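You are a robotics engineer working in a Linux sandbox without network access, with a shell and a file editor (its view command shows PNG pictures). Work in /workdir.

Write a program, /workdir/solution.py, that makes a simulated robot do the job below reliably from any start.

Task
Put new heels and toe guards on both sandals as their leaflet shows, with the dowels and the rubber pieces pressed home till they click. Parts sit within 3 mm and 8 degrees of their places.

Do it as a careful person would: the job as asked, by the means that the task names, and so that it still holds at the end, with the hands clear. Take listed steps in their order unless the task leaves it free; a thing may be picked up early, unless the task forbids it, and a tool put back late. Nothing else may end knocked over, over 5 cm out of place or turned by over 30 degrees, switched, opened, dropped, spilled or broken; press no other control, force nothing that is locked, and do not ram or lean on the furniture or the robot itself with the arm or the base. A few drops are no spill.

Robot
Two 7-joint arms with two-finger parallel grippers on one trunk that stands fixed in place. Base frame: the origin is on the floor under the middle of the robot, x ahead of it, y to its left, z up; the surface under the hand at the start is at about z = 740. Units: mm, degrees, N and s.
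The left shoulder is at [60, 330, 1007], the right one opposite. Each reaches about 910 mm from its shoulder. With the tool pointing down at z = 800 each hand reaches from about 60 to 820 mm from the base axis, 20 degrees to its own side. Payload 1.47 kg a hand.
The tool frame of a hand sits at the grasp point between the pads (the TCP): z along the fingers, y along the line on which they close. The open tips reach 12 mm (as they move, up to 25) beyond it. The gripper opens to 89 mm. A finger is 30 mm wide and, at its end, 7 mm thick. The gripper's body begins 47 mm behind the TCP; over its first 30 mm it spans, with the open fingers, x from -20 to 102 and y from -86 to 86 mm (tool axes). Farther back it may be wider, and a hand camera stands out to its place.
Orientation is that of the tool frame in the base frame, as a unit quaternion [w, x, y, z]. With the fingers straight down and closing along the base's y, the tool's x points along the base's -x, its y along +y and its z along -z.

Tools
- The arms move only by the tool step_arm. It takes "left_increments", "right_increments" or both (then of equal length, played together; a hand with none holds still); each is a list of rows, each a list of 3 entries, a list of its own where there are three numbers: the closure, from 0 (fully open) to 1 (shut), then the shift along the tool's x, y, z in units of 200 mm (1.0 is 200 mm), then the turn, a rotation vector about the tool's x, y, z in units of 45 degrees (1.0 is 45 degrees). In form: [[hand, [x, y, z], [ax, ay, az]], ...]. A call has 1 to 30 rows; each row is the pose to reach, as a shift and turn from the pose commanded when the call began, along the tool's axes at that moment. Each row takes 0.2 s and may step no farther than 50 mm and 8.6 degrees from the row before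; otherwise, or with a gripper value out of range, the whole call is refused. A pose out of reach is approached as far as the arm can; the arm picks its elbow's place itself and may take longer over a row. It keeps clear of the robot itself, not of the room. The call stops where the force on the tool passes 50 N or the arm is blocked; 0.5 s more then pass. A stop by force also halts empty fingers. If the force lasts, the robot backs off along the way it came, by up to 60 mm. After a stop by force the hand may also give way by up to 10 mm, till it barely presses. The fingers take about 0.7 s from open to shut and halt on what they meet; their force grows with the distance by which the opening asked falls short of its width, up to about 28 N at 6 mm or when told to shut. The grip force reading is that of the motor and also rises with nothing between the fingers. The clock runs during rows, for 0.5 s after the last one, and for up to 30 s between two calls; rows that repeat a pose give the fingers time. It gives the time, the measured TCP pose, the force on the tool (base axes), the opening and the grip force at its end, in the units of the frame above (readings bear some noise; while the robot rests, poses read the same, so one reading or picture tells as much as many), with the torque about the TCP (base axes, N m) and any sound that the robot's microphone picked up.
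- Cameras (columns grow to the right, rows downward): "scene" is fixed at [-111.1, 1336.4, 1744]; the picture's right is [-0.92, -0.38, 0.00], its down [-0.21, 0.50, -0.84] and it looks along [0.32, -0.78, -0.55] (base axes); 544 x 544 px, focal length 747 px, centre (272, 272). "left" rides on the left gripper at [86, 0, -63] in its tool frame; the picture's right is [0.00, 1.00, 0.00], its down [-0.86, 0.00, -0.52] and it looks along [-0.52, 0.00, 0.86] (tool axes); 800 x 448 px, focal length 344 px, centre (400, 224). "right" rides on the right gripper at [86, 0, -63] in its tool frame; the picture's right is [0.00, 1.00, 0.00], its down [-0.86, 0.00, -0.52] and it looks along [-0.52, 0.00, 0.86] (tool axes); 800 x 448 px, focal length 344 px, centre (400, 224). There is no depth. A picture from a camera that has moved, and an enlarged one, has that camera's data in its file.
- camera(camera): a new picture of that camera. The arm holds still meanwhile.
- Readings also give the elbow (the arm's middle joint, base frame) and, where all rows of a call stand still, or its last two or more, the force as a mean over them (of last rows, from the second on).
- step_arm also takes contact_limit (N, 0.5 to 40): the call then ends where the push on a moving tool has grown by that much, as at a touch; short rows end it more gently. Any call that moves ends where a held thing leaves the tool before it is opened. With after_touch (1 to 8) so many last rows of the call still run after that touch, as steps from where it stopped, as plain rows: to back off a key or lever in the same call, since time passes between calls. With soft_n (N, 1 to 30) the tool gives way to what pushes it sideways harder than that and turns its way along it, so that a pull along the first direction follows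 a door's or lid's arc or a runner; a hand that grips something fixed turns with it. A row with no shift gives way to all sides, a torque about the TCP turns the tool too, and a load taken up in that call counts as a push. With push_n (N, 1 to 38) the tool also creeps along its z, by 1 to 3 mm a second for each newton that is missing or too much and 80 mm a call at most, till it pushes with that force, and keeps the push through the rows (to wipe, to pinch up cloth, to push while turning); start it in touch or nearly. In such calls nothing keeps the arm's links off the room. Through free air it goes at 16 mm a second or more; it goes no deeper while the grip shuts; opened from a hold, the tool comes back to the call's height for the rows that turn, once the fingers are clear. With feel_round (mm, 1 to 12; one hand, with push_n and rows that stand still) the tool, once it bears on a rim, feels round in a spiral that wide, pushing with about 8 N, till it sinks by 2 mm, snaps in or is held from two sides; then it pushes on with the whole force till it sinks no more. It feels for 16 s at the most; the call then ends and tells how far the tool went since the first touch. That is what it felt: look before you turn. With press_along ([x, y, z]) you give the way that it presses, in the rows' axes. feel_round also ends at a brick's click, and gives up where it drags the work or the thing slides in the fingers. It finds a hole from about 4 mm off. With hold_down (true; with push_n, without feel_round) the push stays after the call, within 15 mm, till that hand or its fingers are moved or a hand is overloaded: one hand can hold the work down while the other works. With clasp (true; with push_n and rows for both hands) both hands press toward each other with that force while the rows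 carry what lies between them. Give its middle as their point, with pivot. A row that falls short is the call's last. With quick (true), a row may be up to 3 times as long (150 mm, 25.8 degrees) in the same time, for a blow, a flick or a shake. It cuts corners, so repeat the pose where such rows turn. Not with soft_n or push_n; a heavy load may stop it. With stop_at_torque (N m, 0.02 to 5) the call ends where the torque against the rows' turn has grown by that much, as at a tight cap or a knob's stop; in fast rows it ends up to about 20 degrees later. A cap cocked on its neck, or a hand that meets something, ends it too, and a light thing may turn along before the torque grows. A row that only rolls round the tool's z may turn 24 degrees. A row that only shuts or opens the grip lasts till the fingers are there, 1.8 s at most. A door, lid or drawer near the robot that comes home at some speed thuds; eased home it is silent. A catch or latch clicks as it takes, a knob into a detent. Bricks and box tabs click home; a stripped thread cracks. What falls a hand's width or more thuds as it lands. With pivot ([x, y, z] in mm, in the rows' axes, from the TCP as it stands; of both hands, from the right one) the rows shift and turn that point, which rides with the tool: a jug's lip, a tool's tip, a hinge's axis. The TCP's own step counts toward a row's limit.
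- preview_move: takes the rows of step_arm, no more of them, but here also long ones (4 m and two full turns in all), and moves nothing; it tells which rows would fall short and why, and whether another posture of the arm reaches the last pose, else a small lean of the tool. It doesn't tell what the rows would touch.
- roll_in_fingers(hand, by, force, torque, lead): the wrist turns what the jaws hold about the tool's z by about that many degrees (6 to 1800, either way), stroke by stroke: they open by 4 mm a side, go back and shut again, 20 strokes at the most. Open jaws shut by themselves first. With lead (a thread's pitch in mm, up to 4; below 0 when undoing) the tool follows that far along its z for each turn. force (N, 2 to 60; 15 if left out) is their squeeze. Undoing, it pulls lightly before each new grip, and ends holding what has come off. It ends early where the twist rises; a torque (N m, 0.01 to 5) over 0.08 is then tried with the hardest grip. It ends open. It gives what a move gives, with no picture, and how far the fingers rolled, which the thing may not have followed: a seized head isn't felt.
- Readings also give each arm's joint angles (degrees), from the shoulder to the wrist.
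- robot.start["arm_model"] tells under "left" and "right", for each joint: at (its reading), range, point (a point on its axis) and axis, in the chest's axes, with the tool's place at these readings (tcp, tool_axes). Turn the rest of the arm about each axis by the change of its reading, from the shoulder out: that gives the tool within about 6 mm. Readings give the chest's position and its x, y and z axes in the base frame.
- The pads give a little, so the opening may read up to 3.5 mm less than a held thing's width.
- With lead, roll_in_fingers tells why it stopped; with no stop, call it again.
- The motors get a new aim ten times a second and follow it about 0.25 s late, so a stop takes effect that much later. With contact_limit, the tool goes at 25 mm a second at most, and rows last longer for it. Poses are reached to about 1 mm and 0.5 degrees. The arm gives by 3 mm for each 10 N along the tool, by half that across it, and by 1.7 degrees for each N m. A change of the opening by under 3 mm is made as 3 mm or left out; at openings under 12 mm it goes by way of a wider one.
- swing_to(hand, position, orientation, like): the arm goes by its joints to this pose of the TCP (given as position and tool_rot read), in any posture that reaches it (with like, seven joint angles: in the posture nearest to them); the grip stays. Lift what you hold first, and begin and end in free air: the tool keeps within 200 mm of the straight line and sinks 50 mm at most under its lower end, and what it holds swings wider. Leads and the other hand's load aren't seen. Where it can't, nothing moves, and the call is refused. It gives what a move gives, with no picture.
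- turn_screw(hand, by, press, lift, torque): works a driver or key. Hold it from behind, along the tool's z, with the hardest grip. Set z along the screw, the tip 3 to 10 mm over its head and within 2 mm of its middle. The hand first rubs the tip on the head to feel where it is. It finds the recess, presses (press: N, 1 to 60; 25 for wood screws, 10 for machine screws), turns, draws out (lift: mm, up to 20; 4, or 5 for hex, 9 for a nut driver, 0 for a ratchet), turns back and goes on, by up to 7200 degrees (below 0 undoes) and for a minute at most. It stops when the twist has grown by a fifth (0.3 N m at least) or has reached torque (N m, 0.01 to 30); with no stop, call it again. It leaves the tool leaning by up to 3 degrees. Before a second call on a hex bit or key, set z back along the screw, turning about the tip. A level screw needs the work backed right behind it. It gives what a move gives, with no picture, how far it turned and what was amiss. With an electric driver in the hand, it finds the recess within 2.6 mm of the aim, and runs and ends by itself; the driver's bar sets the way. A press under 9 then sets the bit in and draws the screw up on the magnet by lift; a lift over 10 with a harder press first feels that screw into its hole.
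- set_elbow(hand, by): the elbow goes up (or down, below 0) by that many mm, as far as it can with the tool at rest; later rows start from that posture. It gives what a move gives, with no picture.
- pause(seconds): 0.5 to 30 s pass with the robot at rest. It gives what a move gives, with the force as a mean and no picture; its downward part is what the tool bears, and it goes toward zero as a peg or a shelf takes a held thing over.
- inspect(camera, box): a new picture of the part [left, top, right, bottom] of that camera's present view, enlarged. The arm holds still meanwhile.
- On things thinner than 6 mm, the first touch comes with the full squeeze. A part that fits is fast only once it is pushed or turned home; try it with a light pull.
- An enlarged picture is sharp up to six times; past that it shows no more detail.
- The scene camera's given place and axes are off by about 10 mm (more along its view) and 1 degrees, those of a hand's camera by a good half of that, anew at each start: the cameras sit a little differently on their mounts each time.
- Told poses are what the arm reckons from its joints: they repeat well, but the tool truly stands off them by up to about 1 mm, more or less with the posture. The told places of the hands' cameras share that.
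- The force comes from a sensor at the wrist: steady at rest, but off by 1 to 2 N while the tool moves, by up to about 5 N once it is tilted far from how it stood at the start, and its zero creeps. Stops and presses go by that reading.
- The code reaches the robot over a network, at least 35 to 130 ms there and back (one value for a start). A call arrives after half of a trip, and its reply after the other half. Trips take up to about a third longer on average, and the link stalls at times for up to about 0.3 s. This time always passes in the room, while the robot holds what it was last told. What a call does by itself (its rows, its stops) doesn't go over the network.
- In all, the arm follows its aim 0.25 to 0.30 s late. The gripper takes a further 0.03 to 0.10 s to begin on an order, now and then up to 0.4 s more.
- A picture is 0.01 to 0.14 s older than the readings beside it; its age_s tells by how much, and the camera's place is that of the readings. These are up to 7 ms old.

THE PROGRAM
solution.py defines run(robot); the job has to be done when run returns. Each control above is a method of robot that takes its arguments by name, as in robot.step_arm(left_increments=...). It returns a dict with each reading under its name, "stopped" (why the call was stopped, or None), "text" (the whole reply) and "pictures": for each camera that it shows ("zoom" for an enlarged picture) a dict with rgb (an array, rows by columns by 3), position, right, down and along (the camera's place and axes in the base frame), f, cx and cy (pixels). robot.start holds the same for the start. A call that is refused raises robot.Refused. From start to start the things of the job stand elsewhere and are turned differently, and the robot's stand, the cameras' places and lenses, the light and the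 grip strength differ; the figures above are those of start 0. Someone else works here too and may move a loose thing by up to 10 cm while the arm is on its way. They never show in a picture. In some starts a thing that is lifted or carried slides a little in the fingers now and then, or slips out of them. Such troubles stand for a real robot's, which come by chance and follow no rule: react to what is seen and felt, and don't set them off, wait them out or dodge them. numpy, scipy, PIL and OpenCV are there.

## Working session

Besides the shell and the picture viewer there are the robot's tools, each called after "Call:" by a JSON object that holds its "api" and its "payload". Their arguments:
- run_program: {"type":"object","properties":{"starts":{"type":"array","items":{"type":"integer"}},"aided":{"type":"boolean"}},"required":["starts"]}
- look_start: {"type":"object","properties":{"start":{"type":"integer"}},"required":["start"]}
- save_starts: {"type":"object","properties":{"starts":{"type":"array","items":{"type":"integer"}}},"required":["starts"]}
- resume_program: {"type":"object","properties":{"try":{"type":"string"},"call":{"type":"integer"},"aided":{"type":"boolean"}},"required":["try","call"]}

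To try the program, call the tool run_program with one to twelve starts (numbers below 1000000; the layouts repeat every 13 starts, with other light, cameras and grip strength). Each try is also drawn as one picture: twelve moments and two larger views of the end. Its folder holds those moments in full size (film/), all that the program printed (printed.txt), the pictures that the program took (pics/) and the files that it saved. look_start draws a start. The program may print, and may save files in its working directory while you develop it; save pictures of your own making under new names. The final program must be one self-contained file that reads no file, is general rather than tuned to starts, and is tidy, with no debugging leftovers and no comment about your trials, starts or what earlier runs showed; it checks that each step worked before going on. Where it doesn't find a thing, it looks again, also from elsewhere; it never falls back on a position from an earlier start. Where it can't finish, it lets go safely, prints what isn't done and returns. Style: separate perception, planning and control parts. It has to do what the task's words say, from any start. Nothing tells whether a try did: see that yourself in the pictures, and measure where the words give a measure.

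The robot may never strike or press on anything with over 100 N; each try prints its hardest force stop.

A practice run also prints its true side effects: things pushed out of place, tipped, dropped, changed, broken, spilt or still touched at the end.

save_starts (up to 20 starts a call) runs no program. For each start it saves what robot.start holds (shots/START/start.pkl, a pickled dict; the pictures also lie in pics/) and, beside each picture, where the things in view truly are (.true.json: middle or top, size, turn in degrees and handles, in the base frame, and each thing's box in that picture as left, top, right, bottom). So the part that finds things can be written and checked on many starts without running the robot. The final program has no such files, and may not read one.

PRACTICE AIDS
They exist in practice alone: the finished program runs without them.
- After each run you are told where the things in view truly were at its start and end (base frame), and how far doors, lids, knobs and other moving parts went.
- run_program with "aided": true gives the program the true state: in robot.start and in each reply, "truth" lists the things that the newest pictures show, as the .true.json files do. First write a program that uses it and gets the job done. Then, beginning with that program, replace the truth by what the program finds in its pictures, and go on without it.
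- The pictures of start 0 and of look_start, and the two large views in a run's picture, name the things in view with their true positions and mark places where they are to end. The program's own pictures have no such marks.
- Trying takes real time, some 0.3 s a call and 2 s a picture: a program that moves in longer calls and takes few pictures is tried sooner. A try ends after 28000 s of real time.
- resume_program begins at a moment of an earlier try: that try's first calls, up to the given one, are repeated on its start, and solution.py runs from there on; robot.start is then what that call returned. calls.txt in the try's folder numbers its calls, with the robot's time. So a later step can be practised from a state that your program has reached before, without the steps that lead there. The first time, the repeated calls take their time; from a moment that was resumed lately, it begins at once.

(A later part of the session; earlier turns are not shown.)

```bash
cd /workdir && cat src/d_control.py src/e_scout.py
```

```text
# =============================================================================
# Control
# =============================================================================

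class Arm:
    """One arm with its gripper and camera. It keeps track of the pose last commanded, its aim."""

    SIDEWAYS_GIVE = 0.3  # mm for each N

    def __init__(self, robot, side, readings):
        self.robot, self.side, self.readings = robot, side, readings
        self.sign = 1 if side == "left" else -1
        self.reach = Reach(robot.start["arm_model"][side], robot.start["chest position"])
        self.aim = self.pose
        self.closure = 1.0 - min(self.opening / FULL_OPENING, 1.0)
        self.held_width = None
        self.load = None  # the part in the fingers, with its pose in the tool's axes
        self.sounds = []
        self.mount = MOUNT
        self.stand = None
        self.idle_force = self.force

    @property
    def pose(self):
        w, x, y, z = self.readings[self.side + "_tool_rot"]
        pose = shift(*self.readings[self.side + "_position"])
        pose[:3, :3] = Rotation.from_quat([x, y, z, w]).as_matrix()
        return pose

    @property
    def force(self):
        return np.array(self.readings[self.side + "_wrist_force"], float)

    @property
    def push(self):
        return (self.force - self.idle_force)[2]

    @property
    def opening(self):
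        return float(self.readings[self.side + "_grip_width"])

    @property
    def joints(self):
        return self.readings[self.side + "_joint angles"]

    def _path(self, start, goal, step):
        """Poses on the straight way to the goal; the wrist rolls the way round that keeps it within its range."""
        (yaw0, lean0), (yaw1, lean1) = yaw_and_lean(start), yaw_and_lean(goal)
        present = 180.0 + self.sign * self.joints[6]
        rolled = present + wrap(self.reach.roll(self.aim) - present) if start is self.aim else self.reach.roll(start)
        sweep = wrap(self.reach.bearing(goal) - self.reach.bearing(start))
        roll = wrap(yaw1 - yaw0)
        if abs(roll) > 20.0 or not -20.0 < rolled + roll - sweep < 380.0:
            roll = self.reach.roll(goal) - rolled + sweep
        way = place_of(goal) - place_of(start)
        count = int(max(np.linalg.norm(way) / step, np.hypot(roll, np.linalg.norm(lean1 - lean0)) / 7.0)) + 1
        return [shift(*(place_of(start) + t * way)) @ turn(z=yaw0 + t * roll) @ turn(*(lean0 + t * (lean1 - lean0))) @ DOWN
                for t in np.arange(1, count + 1) / count]

    def _order(self, control, **arguments):
        """Calls on the robot and takes in its reply. Tells whether the call ran to its end."""
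        try:
            reply = control(**arguments)
        except self.robot.Refused as refusal:
            self.aim = self.pose
            raise OutOfReach(refusal) from None
        self.readings.update(reply)
        self.sounds += [line for line in reply["text"].splitlines() if line.startswith("heard")]
        if self.held_width and (self.opening < 0.5 * self.held_width or "left the tool" in (reply["stopped"] or "")):
            self.ask_opening(self.held_width + 8.0)
            self.aim = self.pose
            raise Slipped(place_of(self.pose))
        return not reply["stopped"]

    def _play(self, poses, **options):
        """One call of step_arm. Tells whether it ran to its end."""
        start, back = self.aim, inverse(self.aim)
        rows = [[self.closure, (place_of(back @ pose) / 200).tolist(), (rotation_vector(back @ pose) / 45).tolist()]
                for pose in poses]
        self.aim = poses[-1]
        if self._order(self.robot.step_arm, **{self.side + "_increments": rows}, **options):
            return True
        way = place_of(poses[-1]) - place_of(start)
        done = np.dot(place_of(self.pose) - place_of(start), way) / max(np.dot(way, way), 1e-6)
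        on_line = placed_at(start, place_of(start) + done * way)
        self.aim = on_line if poses_agree(on_line, self.pose, 1.5, 1.0) else self.pose
        return False

    def raise_elbow(self):
        """Brings the elbow back up where it has wandered off to the side on the arm's ways."""
        across = turn(z=self.reach.bearing(self.aim))[:3, 1]
        for _ in range(3):
            if abs(np.dot(self.readings[self.side + "_elbow"] - self.reach.shoulder, across)) > 75.0:
                self._order(self.robot.set_elbow, hand=self.side, by=300)
                note("ELBOW", self.joints, _six(inverse(self.aim) @ self.pose))

    def swing(self, goal, joints=None):
        """Goes by its joints to a pose high in free air; without joints to go by, in its plainest posture."""
        if joints is None:
            joints = [-self.sign * self.reach.bearing(goal), 0, 0, 110, 0, 75, self.sign * (self.reach.roll(goal) - 180)]
        x, y, z, w = Rotation.from_matrix(goal[:3, :3]).as_quat().tolist()
        self._order(self.robot.swing_to, hand=self.side, position=place_of(goal).tolist(), orientation=[w, x, y, z],
                    like=[float(angle) for angle in joints])
        note("SWING", _six(inverse(goal) @ self.pose), self.joints)
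        self.aim = goal if poses_agree(goal, self.pose, 2.0, 1.5) else self.pose
        self.idle_force = self.force

    def move(self, *goals, step=40.0, rest=0, touch=None):
        """Goes straight from goal to goal and rests for so many rows. Tells whether it got to the last.

        With touch it goes only till the push has grown by so many N.
        """
        path = [pose for start, goal in zip((self.aim,) + goals, goals) for pose in self._path(start, goal, step)]
        calls = [path[k:k + 22] for k in range(0, len(path), 22)]
        calls[-1] += [path[-1]] * rest
        options = {} if touch is None else {"contact_limit": touch}
        return all(self._play(poses, **options) for poses in calls)

    def go(self, *goals, step=40.0, rest=4):
        """Goes through free air and makes sure that it has got there."""
        for _ in range(3):
            if not self.move(*goals, step=step, rest=rest) or np.linalg.norm(self.force - self.idle_force) > 6.0:
                raise Trouble("the %s hand met something on its way" % self.side)
            if not poses_agree(self.pose, goals[-1], 1.5, 1.0):
                self._play([self.aim] * 3)
            if poses_agree(self.pose, goals[-1], 2.0, 1.5):
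                self.idle_force = self.force
                return
            note("SHORT", _six(inverse(goals[-1]) @ self.pose), self.joints)
            self.aim, goals = self.pose, goals[-1:]
        raise OutOfReach("the %s hand does not get to %s" % (self.side, np.round(place_of(goals[-1]))))

    def travel(self, goal, z, rest=4):
        """Goes up to the height z, across and down to the goal; it lingers at the corners so as not to cut them."""
        over, onto = raised_to(self.aim, z), raised_to(goal, z)
        try:
            self.go(over, over, onto, onto, goal, rest=rest)
        except OutOfReach:
            self.move(raised_to(self.pose, TABLE_Z + SWING_HEIGHT))
            self.swing(raised_to(goal, TABLE_Z + SWING_HEIGHT))
            self.go(goal, rest=rest)
        self.raise_elbow()

    def ask_opening(self, opening):
        """The fingers go to this opening with the next move."""
        self.held_width = self.load = None
        self.closure = float(np.clip(1.0 - opening / FULL_OPENING, 0.0, 1.0))

    def set_opening(self, opening):
        self.ask_opening(opening)
        self._play([self.aim])

    def grip(self, width, opening):
        """Shuts the fingers on a thing of about this width, or else opens them again."""
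        self.set_opening(0.0)
        found = self.opening
        if not width - 5.0 < found < width + 3.0:
            self.set_opening(opening)
            raise Trouble("the fingers shut to %.1f mm, not to %.1f" % (found, width))
        self.held_width = found

    def let_go(self, play=10.0):
        self.set_opening(self.opening + play)

    def _lower(self, line, step):
        """One step down the vertical through the pose. Tells whether the arm could follow.

        The arm strays as it gives under a load; the step undoes that, but yields to a push from the side.
        """
        unforced = shift(*-self.SIDEWAYS_GIVE * (self.force - self.idle_force)[:2]) @ self.pose
        stray = 0.8 * (line[:2, 3] - unforced[:2, 3])
        twist = 0.6 * rotation_vector(line @ inverse(self.pose))
        aim = placed_at(turn(*twist) @ self.aim, place_of(self.aim) + (*stray, -step))
        return self.move(aim) and self.pose[2, 3] - aim[2, 3] < 5.0 + 1.2 * self.push

    def press(self, line, limit, depth, step=2.0):
        """Pushes down the vertical through the pose, till a click, the limit of force or that depth under it."""
        while not self.clicked and self.push < limit and self.height_over(line) > -depth:
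            if not self._lower(line, step):
                return
        if self.clicked and self.push < limit:
            self._lower(line, 2.0)

    def height_over(self, pose):
        return self.pose[2, 3] - pose[2, 3]

    def ease(self, line):
        """Takes the load off, on the vertical through the pose."""
        self.move(placed_at(line, (*line[:2, 3], self.pose[2, 3] + 0.3)), step=4.0, rest=1)

    def rise(self, by):
        """Goes straight up from wherever it is, whatever it has touched."""
        self.move(shift(z=by) @ self.pose, step=12.0)
        self.idle_force = self.force

    @property
    def clicked(self):
        return any("snap" in sound or "click" in sound for sound in self.sounds)

    def look(self):
        picture = self.robot.camera(camera=self.side)["pictures"][self.side]
        return View(picture, place_of(self.pose), self.opening, self.mount)


class Crew:
    """The two arms, which take turns over the stand."""

    def __init__(self, robot):
        readings = dict(robot.start)
        self.left, self.right = [Arm(robot, side, readings) for side in ("left", "right")]
        self.working = None

    @property
    def arms(self):
        """Both arms, the working one first."""
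        return [self.right, self.left] if self.working is self.right else [self.left, self.right]

    def park(self, arm):
        rest = tool_pose((450, 500 * arm.sign, 1020), heading(arm.aim))
        if arm.reach.strain(rest) > 0:
            rest = tool_pose(place_of(rest), arm.reach.bearing(rest) + np.clip(arm.reach.roll(arm.aim), 45, 315))
        if not poses_agree(arm.aim, rest, 2.0, 2.0):
            arm.travel(rest, rest[2, 3], rest=0)

    def use(self, arm):
        """Gives this arm the room over the stand."""
        if arm is not self.working:
            self.park(self.right if arm is self.left else self.left)
            self.working = arm

    def hand_over(self, giver, handover):
        """The other hand takes the part from the giver in the air."""
        plan, taker = handover.plan, handover.plan.arm
        self.working = None
        taker.ask_opening(plan.opening)
        for arm, tool in ((giver, handover.giving), (taker, handover.taking)):
            arm.travel(standby_pose(arm, tool), tool[2, 3], rest=0)
        taker.go(handover.taking @ shift(z=-PARTING), rest=0)
        giver.go(handover.giving @ shift(z=-PARTING), handover.giving, step=25.0)
        if not taker.move(handover.taking, step=5.0, touch=4.0) and not poses_agree(taker.pose, handover.taking, 2.5, 3.0):
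            raise Trouble("the hands are in each other's way")
        giver.move(giver.aim)
        taker.grip(plan.width, plan.opening)
        taker.load = Part(giver.load.kind, plan.held)
        giver.let_go(14.0)
        self.straighten(giver)
        self.straighten(taker)

    def straighten(self, arm):
        """Draws a hand that has met the other one back, and turns its fingers down again."""
        arm.move(arm.aim @ shift(z=-PARTING * (abs(arm.aim[1, 3]) < 60.0)), step=15.0)
        arm.idle_force = arm.force
        arm.go(standby_pose(arm, placed_at(arm.aim, (*MEETING[:2], TABLE_Z + MEETING[2]))), rest=0)
        arm.raise_elbow()

    def disengage(self):
        """Takes the hands out of whatever they were at when a step failed."""
        for arm in sorted(self.arms, key=lambda arm: arm.load is not None):
            if arm.load is None:
                arm.move(arm.aim, rest=2)
            if arm.aim[2, 3] < TABLE_Z + TRAVEL_HEIGHT:
                arm.rise(min(60.0, TABLE_Z + TRAVEL_HEIGHT - arm.aim[2, 3]))
            elif self.working is None and abs(arm.aim[1, 3]) < STANDBY_Y - 5.0:
                self.straighten(arm)

# =============================================================================
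# Finding things
# =============================================================================

VANTAGES = list(product((-110.0, 30.0, 160.0), (-180.0, 0.0, 190.0)))


class Scout:
    """Moves the hands' cameras about and keeps the picture of the bench up to date."""

    def __init__(self, robot, crew):
        self.robot, self.crew = robot, crew
        self.bench = None
        self.close_looks = 0

    def use(self, arm):
        """Gives this arm the room, and goes by the stand as its camera has measured it."""
        self.crew.use(arm)
        if arm.stand is not None:
            self.bench.stand = arm.stand

    def locate_stand(self):
        for arm in self.crew.arms:
            stand = find_stand(View(self.robot.start["pictures"][arm.side], place_of(arm.pose), arm.opening, MOUNT), TABLE_Z)
            if stand is not None:
                return stand
        return self.search_stand()

    def search_stand(self):
        for x, y in product((400, 500, 300), (0, -120, 120)):
            arm = self.crew.left if y > 0 else self.crew.right
            self.crew.use(arm)
            arm.travel(looking_down((x, y, TABLE_Z + 380), 0), TABLE_Z + SWING_HEIGHT)
            stand = find_stand(arm.look(), TABLE_Z)
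            if stand is not None:
                return stand
        raise Trouble("the sandals' stand is not to be seen")

    def calibrate(self, arm):
        """Looks at the heel holes from all sides to learn where the camera sits and the stand stands."""
        self.crew.use(arm)
        for turned in (0, 15, -15):
            sightings = []
            for yaw, pitch, aside in ((0, 15, 0), (0, -15, 40), (90, -10, -50), (180, 10, -30), (180, -25, 40), (270, -10, 50)):
                tool = tool_pose(place_of(self.bench.stand), (yaw + turned * (yaw > 0)) * arm.sign, pitch)
                arm.go(tool @ shift(0, aside * arm.sign, -120))
                view = arm.look()
                sightings.append((view, find_holes(view, self.bench.stand, 35.0)))
            if sum(bool(holes) for _, holes in sightings) >= 5:
                mount, stand, misfit = calibrate(sightings, self.bench.stand)
                note("CAL", arm.side, [len(h) for _, h in sightings], _six(inverse(MOUNT) @ mount), _six(stand), misfit)
                if misfit < 0.4:
                    arm.mount, arm.stand, self.bench.stand = mount, stand, stand
                    return
            self.bench.stand = self.search_stand()
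            self.crew.use(arm)
        raise Trouble("the %s camera does not show the heel holes clearly" % arm.side)

    def look_from(self, arm, tool):
        self.use(arm)
        arm.ask_opening(FULL_OPENING)
        arm.travel(tool, self.bench.travel_z)
        return arm.look()

    def on_stand(self, x, y, height):
        """The point at this height over the table, for a place given on the stand's axes."""
        return carry(self.bench.stand, (x, y, height - SEAT_HEIGHT))

    def take_stock(self, view, kinds, middle, reach):
        """Brings the list of loose things up to date with what the view shows within so many mm, in x and y, of the middle."""
        bench = self.bench
        area = (middle[0] - reach[0], middle[0] + reach[0], middle[1] - reach[1], middle[1] + reach[1])
        for kind in kinds:
            fits = find_loose(view, kind, bench.table_z, area, bench.without(*bench.loose).solids())
            found = [Part(kind, fit.pose) for fit in fits]
            kept = [part for part in bench.spare(kind) if all(gap(part.pose, other.pose) > 25 for other in found)]
            kept.sort(key=lambda part: view.shows(carry(part.pose, kind.shape.corners)).mean())
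            bench.loose = bench.without(*bench.spare(kind)).loose + (found + kept)[:bench.unfitted(kind)]
            note("STOCK", kind.name, [(np.round(_six(f.pose)[[0, 1, 5]], 1).tolist(), round(f.support, 2)) for f in fits], len(kept))

    def survey_side(self, arm):
        view = self.look_from(arm, looking_down(self.on_stand(50, 180 * arm.sign, 300), 270 * arm.sign))
        self.take_stock(view, FLAT_KINDS, self.on_stand(50, 200 * arm.sign, 0), (250, 100))
        return view

    def survey_dowels(self):
        """Finds the dowels' block, and looks which of its holes hold a dowel."""
        bench = self.bench
        bench.loose = bench.without(*bench.spare(RACK), *bench.spare(DOWEL)).loose
        for x, y in [(-110, 0)] + VANTAGES:
            point = self.on_stand(x, y, 280)
            outlook = (self.crew.left, looking_down(point, 0)) if x < 0 and y == 0 else plan_view(bench, self.crew.arms, point)
            if outlook and not bench.spare(RACK):
                self.take_stock(self.look_from(*outlook), [RACK], point, (110, 160))
        for rack in bench.spare(RACK):
            view = self.look_from(*plan_rack_look(bench, self.crew.arms, rack))
            fits = find_dowels(view, rack.pose)
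            note("DOWELS", [round(f.support, 2) for f in fits])
            bench.loose += [Part(DOWEL, rack.pose @ shift(x, 0, RACK_FLOOR)) for x, fit in zip(RACK_SLOTS, fits) if fit.support > 0.5]

    def get_bearings(self):
        self.bench = Bench(self.locate_stand())
        views = []
        for arm in (self.crew.right, self.crew.left):
            self.calibrate(arm)
            views.append(self.survey_side(arm))
        self.bench.leaflet = find_leaflet(views, self.bench.stand)
        self.bench.tape = find_tape(views[1], self.bench.stand)
        note("LEAFLET", _six(self.bench.leaflet), "tape", self.bench.tape)
        self.survey_dowels()

    def look_closely(self, point):
        """Views of the point from two sides, and each time from others; none if no camera gets there."""
        self.close_looks += 1
        arm, tools = plan_close_looks(self.bench, self.crew.arms, point, 11.0 * self.close_looks) or (None, ())
        return [self.look_from(arm, tool) for tool in tools]

    def examine(self, kind, point):
        """Tells from close by whether a part of this kind lies at the point, and if so notes how it lies."""
        bench = self.bench
        solids = bench.solids()
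        views = [view.behind(solids) for view in self.look_closely(point)]
        if not views:
            return False
        fit = fit_fallen(views, kind, point, bench.table_points(15.0))
        part = bench.settled(kind, fit.pose)
        inside = min(solid.distance(part.middle[None]) for solid in solids) < 0.0
        note("EXAMINE", kind.name, point, part.middle, "tilt", tilt_of(part.pose), fit.support, inside)
        if fit.support < 0.52 or inside or part.middle[2] < bench.table_z:
            return False
        bench.loose.append(part)
        return True

    def search(self, kind, start):
        """Looks for a part of this kind that is not where it should be, first round the start, then all over."""
        bench = self.bench
        if kind is DOWEL:
            self.survey_dowels()
        points = sorted((self.on_stand(x, y, 300) for x, y in VANTAGES), key=lambda point: np.linalg.norm((point - start)[:2]))
        leads, seen = [], [part.middle for part in bench.loose + bench.fitted if part.kind is not RACK]
        for number, point in enumerate([np.r_[start[:2], points[0][2]]] + points):
            if len(bench.spare(kind)) >= bench.unfitted(kind):
                return
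            outlook = plan_view(bench, self.crew.arms, point)
            if outlook:
                view = self.look_from(*outlook)
                if number == 0:
                    self.take_stock(view, [other for other in FLAT_KINDS + (RACK,) if other is not kind], point, (130, 130))
                for fit in spot_fallen(view.behind(bench.solids()), kind, bench.tiles(), bench.table_points(15.0)):
                    middle = carry(fit.pose, kind.shape.middle)
                    leads.append((fit.support - 0.0005 * np.linalg.norm((middle - start)[:2]), middle))
            for _ in range(2):
                leads = [lead for lead in leads if all(np.linalg.norm((lead[1] - other) * (1, 1, 0.3)) > 14.0 for other in seen)]
                promise, middle = max(leads, key=lambda lead: lead[0], default=(0.0, None))
                note("LEAD", number, promise, middle)
                if promise > max(0.55 - 0.05 * number, 0.3):
                    seen.append(middle)
                    if self.examine(kind, middle):
                        return

    def sight(self, view, part):
        """The part as it lies now; None if it is gone from there."""
        bench, kind = self.bench, part.kind
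        view = view.behind(bench.solids(but=part))
        if bench.is_ready(part) and kind is DOWEL:
            fit = fit_standing_dowel(view, part.pose, RACK.height - RACK_FLOOR, 3.0)
            fit = Fit(placed_at(part.pose, (*carry(fit.pose, (0, 0, 45))[:2], part.pose[2, 3])), fit.support)
        elif bench.is_ready(part):
            fit = fit_either_way(view, kind, placed_at(part.pose, (*part.pose[:2, 3], bench.table_z)))
        else:
            fit = fit_shape(view, kind.shape, part.pose, (1.5, 1.5, 0.2, 0, 0, 2), 2.0, shift(*part.middle))
        note("SIGHT", kind.name, _six(fit.pose), fit.support)
        return Part(kind, fit.pose) if fit.support > (0.6 if bench.is_ready(part) and kind is not DOWEL else 0.5) else None
```

```bash
cd /workdir && cat src/f_job.py
```

```text
# =============================================================================
# The job
# =============================================================================

STEPS = [(DOWEL, y) for y in HOLE_PLACES[:, 1]] + [(kind, y) for kind in FLAT_KINDS for y in SANDAL_Y]
NUDGES = ((0, 0), (0, 0), (0, 1.3), (0, -1.3), (1.3, 0), (-1.3, 0))
ATTEMPTS = 12


class Job:
    def __init__(self, robot):
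        self.crew = Crew(robot)
        self.scout = Scout(robot, self.crew)
        self.last_seen = None  # where a part was before it went missing

    @property
    def bench(self):
        return self.scout.bench

    # ----- getting a part into the hand

    def choose(self, kind, site):
        """The part to take next and the plan for it; one that lies badly is seen to first."""
        bench, arms = self.bench, self.crew.arms
        ready = [part for part in bench.spare(kind) if bench.is_ready(part)]
        for part in bench.spare(kind):
            plan = part not in ready and plan_rescue(bench, arms, part)
            if plan:
                return plan, part
        for planner in (partial(plan_transfer, site=site), plan_rescue):
            options = [(plan, part) for part in ready for plan in [planner(bench, arms, part)] if plan]
            if options:
                return min(options, key=lambda option: option[0].cost + 0.4 * arms.index(option[0].arm))
        raise NotToBeHad("no %s is to be seen where a hand can take it" % kind.name)

    def take(self, plan, part):
        """Looks once more at the part and picks it up."""
        bench, arm = self.bench, plan.arm
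        self.scout.use(arm)
        arm.ask_opening(plan.opening)
        arm.travel(look_pose(bench, plan, part), bench.travel_z)
        found = self.scout.sight(arm.look(), part)
        bench.loose.remove(part)
        self.last_seen = part.middle
        if found is None:
            raise Trouble("the %s is no longer where it was" % part.kind.name)
        if not poses_agree(found.pose, part.pose, 15.0, 30.0):
            bench.loose.append(found)
            raise Trouble("the %s lies otherwise than it seemed" % part.kind.name)
        tool = found.pose @ inverse(plan.held)
        bench.snags.append(tool)
        before = shift(*40.0 * way_in(tool)) @ tool
        arm.go(raised_to(before, arm.aim[2, 3]), rest=0)
        if not arm.move(before, tool, step=5.0, touch=4.0) and arm.height_over(tool) > 2.0:
            raise Trouble("something is in the fingers' way to the %s" % part.kind.name)
        arm.grip(plan.width, plan.opening)
        arm.load = Part(part.kind, inverse(arm.pose) @ found.pose)
        self.last_seen = None
        arm.go(shift(z=25.0) @ arm.aim, step=10.0, rest=0)
        bench.snags.pop()

    def hold_of(self, arm):
        """Looks how the part sits in the fingers, and gives that as a plan without a target."""
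        arm.go(raised_to(arm.aim, self.bench.table_z + 170.0))
        fit = fit_held(arm.look(), arm.load.kind, arm.load.pose)
        note("HOLD", _six(inverse(arm.load.pose) @ fit.pose), fit.support)
        if fit.support > 0.45:
            arm.load.pose = fit.pose
        return Plan(arm, arm.load.pose, arm.held_width, None, None, 0.0)

    def set_right(self, arm):
        """Gets the part in the fingers right side up, by way of the other hand if need be. Returns the hold on it."""
        kind, hold = arm.load.kind, self.hold_of(arm)
        if upright_hold(kind, hold.held) is None:
            handover = plan_handover(self.crew.arms, hold, kind)
            if handover is None:
                raise Trouble("the other hand cannot take the %s over" % kind.name)
            note("HANDOVER", arm.side, yaw_and_lean(handover.giving), yaw_and_lean(handover.taking), handover.plan.width, handover.plan.cost)
            self.crew.hand_over(arm, handover)
            hold = self.hold_of(handover.plan.arm)
            self.scout.use(hold.arm)
        held = upright_hold(kind, hold.held)
        hold.arm.load.pose = hold.held if held is None else held
        return hold._replace(held=hold.arm.load.pose)

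    def lay_down(self, hold, site):
        """Leaves the part in the fingers on a free spot of the table."""
        arm, kind = hold.arm, hold.arm.load.kind
        self.scout.use(arm)
        target = plan_laying(self.bench, self.crew.arms, hold, kind, site)
        note("LAY", _six(target))
        tool = target @ inverse(hold.held)
        arm.travel(shift(z=50.0) @ tool, tool[2, 3] + CARRYING_HEIGHT, rest=0)
        arm.move(shift(z=-6.0) @ tool, step=5.0, touch=3.0)
        arm.ease(tool)
        arm.let_go()
        part = Part(kind, target)
        if self.bench.is_ready(part):
            self.bench.loose.append(part)
        else:
            self.last_seen = part.middle
        arm.rise(50.0)

    def fetch(self, kind, site):
        """Takes a part and returns the plan for it; or None if it could only be laid out to be taken better."""
        if len(self.bench.spare(kind)) < self.bench.unfitted(kind) and (self.last_seen is not None or not self.bench.spare(kind)):
            self.scout.search(kind, place_of(site) if self.last_seen is None else self.last_seen)
        self.last_seen = None
        plan, part = self.choose(kind, site)
        note("PLAN", kind.name, plan.arm.side, part.middle, yaw_and_lean(part.pose @ inverse(plan.held)), plan.width, plan.cost, plan.target is None)
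        self.take(plan, part)
        if plan.target is not None:
            return plan
        hold = self.set_right(plan.arm)
        if kind is DOWEL:
            plan = plan_placing(self.bench, hold, kind, site, self.bench.solids())
            if plan.cost < np.inf:
                return plan
        self.lay_down(hold, site)
        return None

    # ----- putting it in its place

    def aim_at(self, view, kind, y):
        """Where a part of this kind has to enter, from the hole, dowels or pins that the view shows."""
        site = self.bench.site(kind, y)
        if kind is DOWEL:
            return fit_hole(view, site)
        if kind is GUARD:
            return fit_pins(view, site)
        hidden = DOWEL_LENGTH - kind.entry
        fits = [fit_standing_dowel(view, self.bench.site(DOWEL, y + side * HOLE_Y), hidden, 4.0) for side in (1, -1)]
        tops = [top_of(fit.pose) for fit in fits]
        note("TOPS", [carry(inverse(site), top).round(2).tolist() for top in tops], [round(f.support, 2) for f in fits])
        across = tops[0] - tops[1]
        pose = shift(*np.mean(tops, 0)[:2], site[2, 3]) @ turn(z=np.degrees(np.arctan2(-across[0], across[1])))
        return Fit(pose, min(fit.support for fit in fits))

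    def line_up(self, arm, spin, y):
        """Looks at the part in the fingers and at its place. Returns how it is held and where it has to go."""
        kind = arm.load.kind
        site = self.bench.site(kind, y)
        tool = site @ spin @ inverse(arm.load.pose)
        back = turn(z=heading(tool))[:3, 0] * (15.0 if kind is DOWEL else 45.0)
        stance = shift(*back) @ shift(z=DOWEL_LENGTH + 20.0 if kind is DOWEL else kind.entry + 25.0) @ tool
        arm.travel(stance, stance[2, 3] + (5.0 if gap(arm.aim, tool) > 20.0 else 0.0))
        view = arm.look()
        grip = fit_held(view, kind, arm.load.pose)
        target = self.aim_at(view.behind([Part(kind, view.tool @ grip.pose).solid]), kind, y)
        note("HELD", _six(inverse(arm.load.pose) @ grip.pose), grip.support, "TARGET", _six(inverse(site) @ target.pose), target.support)
        if not poses_agree(grip.pose, arm.load.pose, 3.0, 4.0):
            arm.load.pose = grip.pose
        return grip.pose, target.pose if target.support > 0.55 else site

    def enter(self, arm, tool):
        """Lowers the part into its hole or onto its dowels or pins. Tells whether it went in."""
        kind = arm.load.kind
        inside = max(kind.entry - 8.0, 0.0)
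        arm.go(raised_to(tool, arm.aim[2, 3]), shift(z=kind.entry + 12.0) @ tool, step=15.0, rest=2)
        arm.sounds.clear()
        note("GOAL", _six(tool), "entry z", tool[2, 3] + kind.entry)
        arm.move(shift(z=inside) @ tool, step=3.0, touch=3.0)
        touched = arm.height_over(tool)
        arm.press(tool, 7.0, -inside - 1.0, step=1.5)
        if kind is DOWEL:  # it sinks a little under a light push once it is in the hole
            return arm.height_over(tool) < max(touched - 2.2, inside + 1.0)
        return arm.height_over(tool) < inside + 4.5

    def push_on(self, arm, held, tool):
        """Pushes the part down as far as the fingers' grip allows. Tells whether it is safe to let go."""
        kind = arm.load.kind
        if not kind.clicks:
            arm.move(shift(z=-2.0) @ tool, step=3.0, touch=4.0)
            arm.press(tool, 18.0, -1.5)
        else:
            arm.press(tool, 26.0, 2.5)
        note("END", arm.clicked, arm.height_over(tool), arm.push)
        home = arm.clicked if kind.clicks else abs(arm.height_over(tool)) < 1.6
        arm.ease(tool)
        if home:
            return True
        view = arm.look()
        x, y, z = place_of(view.tool @ fit_held(view, kind, held).pose) - place_of(tool @ held)
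        note("UNSURE", x, y, z)
        return np.hypot(x, y) < 3.5 and z < (7.5 if kind is DOWEL else 4.8)

    def set_on(self, arm, spin, y):
        """Puts the part in the fingers in its place and lets go. Tells whether it clicked."""
        kind = arm.load.kind
        for nudge in NUDGES:
            held, target = self.line_up(arm, spin, y)
            tool = target @ shift(*nudge) @ spin @ inverse(held)
            if self.enter(arm, tool):
                if kind in HEEL_KINDS:  # the dowels have play and follow
                    tool = self.bench.site(kind, y) @ spin @ inverse(held)
                if self.push_on(arm, held, tool):
                    arm.let_go()
                    arm.rise(55.0)
                    return arm.clicked
            note("BLOCKED", arm.height_over(tool), arm.force - arm.idle_force)
            arm.ease(tool)
            arm.rise(max(kind.entry - arm.height_over(tool), 0.0) + 15.0)
        raise Trouble("the %s does not go on" % kind.name)

    def sits(self, views, kind, y):
        """Tells whether the views show a part at its site, and whether it is all the way down."""
        site = self.bench.site(kind, y)
        fit = max((fit_on_site(view, kind, site) for view in views), key=lambda fit: fit.support, default=Fit(site, 0.0))
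        note("INSPECT", kind.name, _six(inverse(site) @ fit.pose), fit.support)
        return fit.support > 0.6, fit.pose[2, 3] - site[2, 3] < 2.5

    def press_home(self, kind, y):
        """Presses on the part with the finger tips, and makes sure that it ends at its height."""
        top = carry(self.bench.site(kind, y), (0, 0, kind.height))
        opening = 0.0 if kind.clicks else 20.0
        arm, tool = plan_press(self.bench, self.crew.arms, top, opening)
        self.scout.use(arm)
        arm.ask_opening(opening)
        arm.travel(shift(z=kind.entry + 15.0) @ tool, top[2] + kind.entry + 45.0)
        arm.sounds.clear()
        note("PRESS", _six(tool))
        arm.move(shift(z=-3.0) @ tool, step=3.0, touch=3.0)
        arm.press(tool, 38.0 if kind.clicks else 20.0, 3.5, step=3.0)
        height = arm.height_over(tool)
        note("END", arm.clicked, height, arm.push)
        arm.ease(tool)
        arm.rise(kind.entry + 30.0)
        if not (arm.clicked or abs(height) < 2.2):
            raise Trouble("the %s is %.1f mm off its height" % (kind.name, height))

    # ----- the steps

    def clear_hands(self, site):
        """Frees the hands after a step has failed."""
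        self.crew.disengage()
        for arm in self.crew.arms:
            if arm.load is not None:
                self.lay_down(self.hold_of(arm), site)

    def attempt(self, kind, y):
        """One go at putting a part in its place. Tells whether it is there now."""
        site = self.bench.site(kind, y)
        if self.last_seen is not None and np.linalg.norm((self.last_seen - place_of(site))[:2]) < 35.0:
            self.last_seen, fallen_from = None, self.last_seen
            if self.sits(self.scout.look_closely(carry(site, (0, 0, kind.height))), kind, y)[0]:
                self.press_home(kind, y)
                return True
            self.last_seen = fallen_from
        plan = self.fetch(kind, site)
        if plan is None:
            return False
        clicked = self.set_on(plan.arm, placed_at(inverse(site) @ plan.target, (0, 0, 0)), y)
        self.last_seen = place_of(site)
        there, down = self.sits([plan.arm.look()], kind, y)
        if not (there and down and clicked == kind.clicks):
            self.press_home(kind, y)
        return True

    def fit(self, kind, y):
        """Puts a part in its place, whatever happens on the way. Tells whether that was done."""
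        attempts, failed = ATTEMPTS, False
        while attempts > 0:
            attempts -= 1
            try:
                if failed:
                    self.clear_hands(self.bench.site(kind, y))
                failed = False
                if self.attempt(kind, y):
                    self.bench.fitted.append(Part(kind, self.bench.site(kind, y)))
                    self.last_seen = None
                    return True
            except Trouble as trouble:
                note("TROUBLE", repr(trouble))
                checkpoint(self)
                print("%s: %s" % (name_of(kind, y), trouble))
                failed = True
                if isinstance(trouble, Slipped):
                    self.last_seen = trouble.place
                if isinstance(trouble, NotToBeHad):
                    self.bench.loose = self.bench.without(*self.bench.spare(kind)).loose
                    attempts -= ATTEMPTS // 3
        self.last_seen = None
        self.clear_hands(self.bench.site(kind, y))
        return False

    def withdraw(self):
        """Leaves the hands empty and clear of everything."""
        for step in (lambda: self.bench and self.clear_hands(self.bench.stand), *[partial(self.crew.park, arm) for arm in self.crew.arms]):
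            try:
                step()
            except Trouble as trouble:
                print(trouble)


def name_of(kind, y):
    return "%s on the %s sandal" % (kind.name, "left" if y > 0 else "right")


def run(robot):
    job = Job(robot)
    left_over = list(STEPS)
    try:
        job.scout.get_bearings()
        for kind, y in STEPS:
            checkpoint(job)
            beneath = [other for other, at in left_over[:left_over.index((kind, y))] if at * y > 0 and other is not kind]
            if (kind is GUARD or not beneath) and job.fit(kind, y):
                left_over.remove((kind, y))
    except Trouble as trouble:
        print(trouble)
    job.withdraw()
    print("Not done: " + ", ".join(name_of(*step) for step in left_over) if left_over else "All parts are on.")
```

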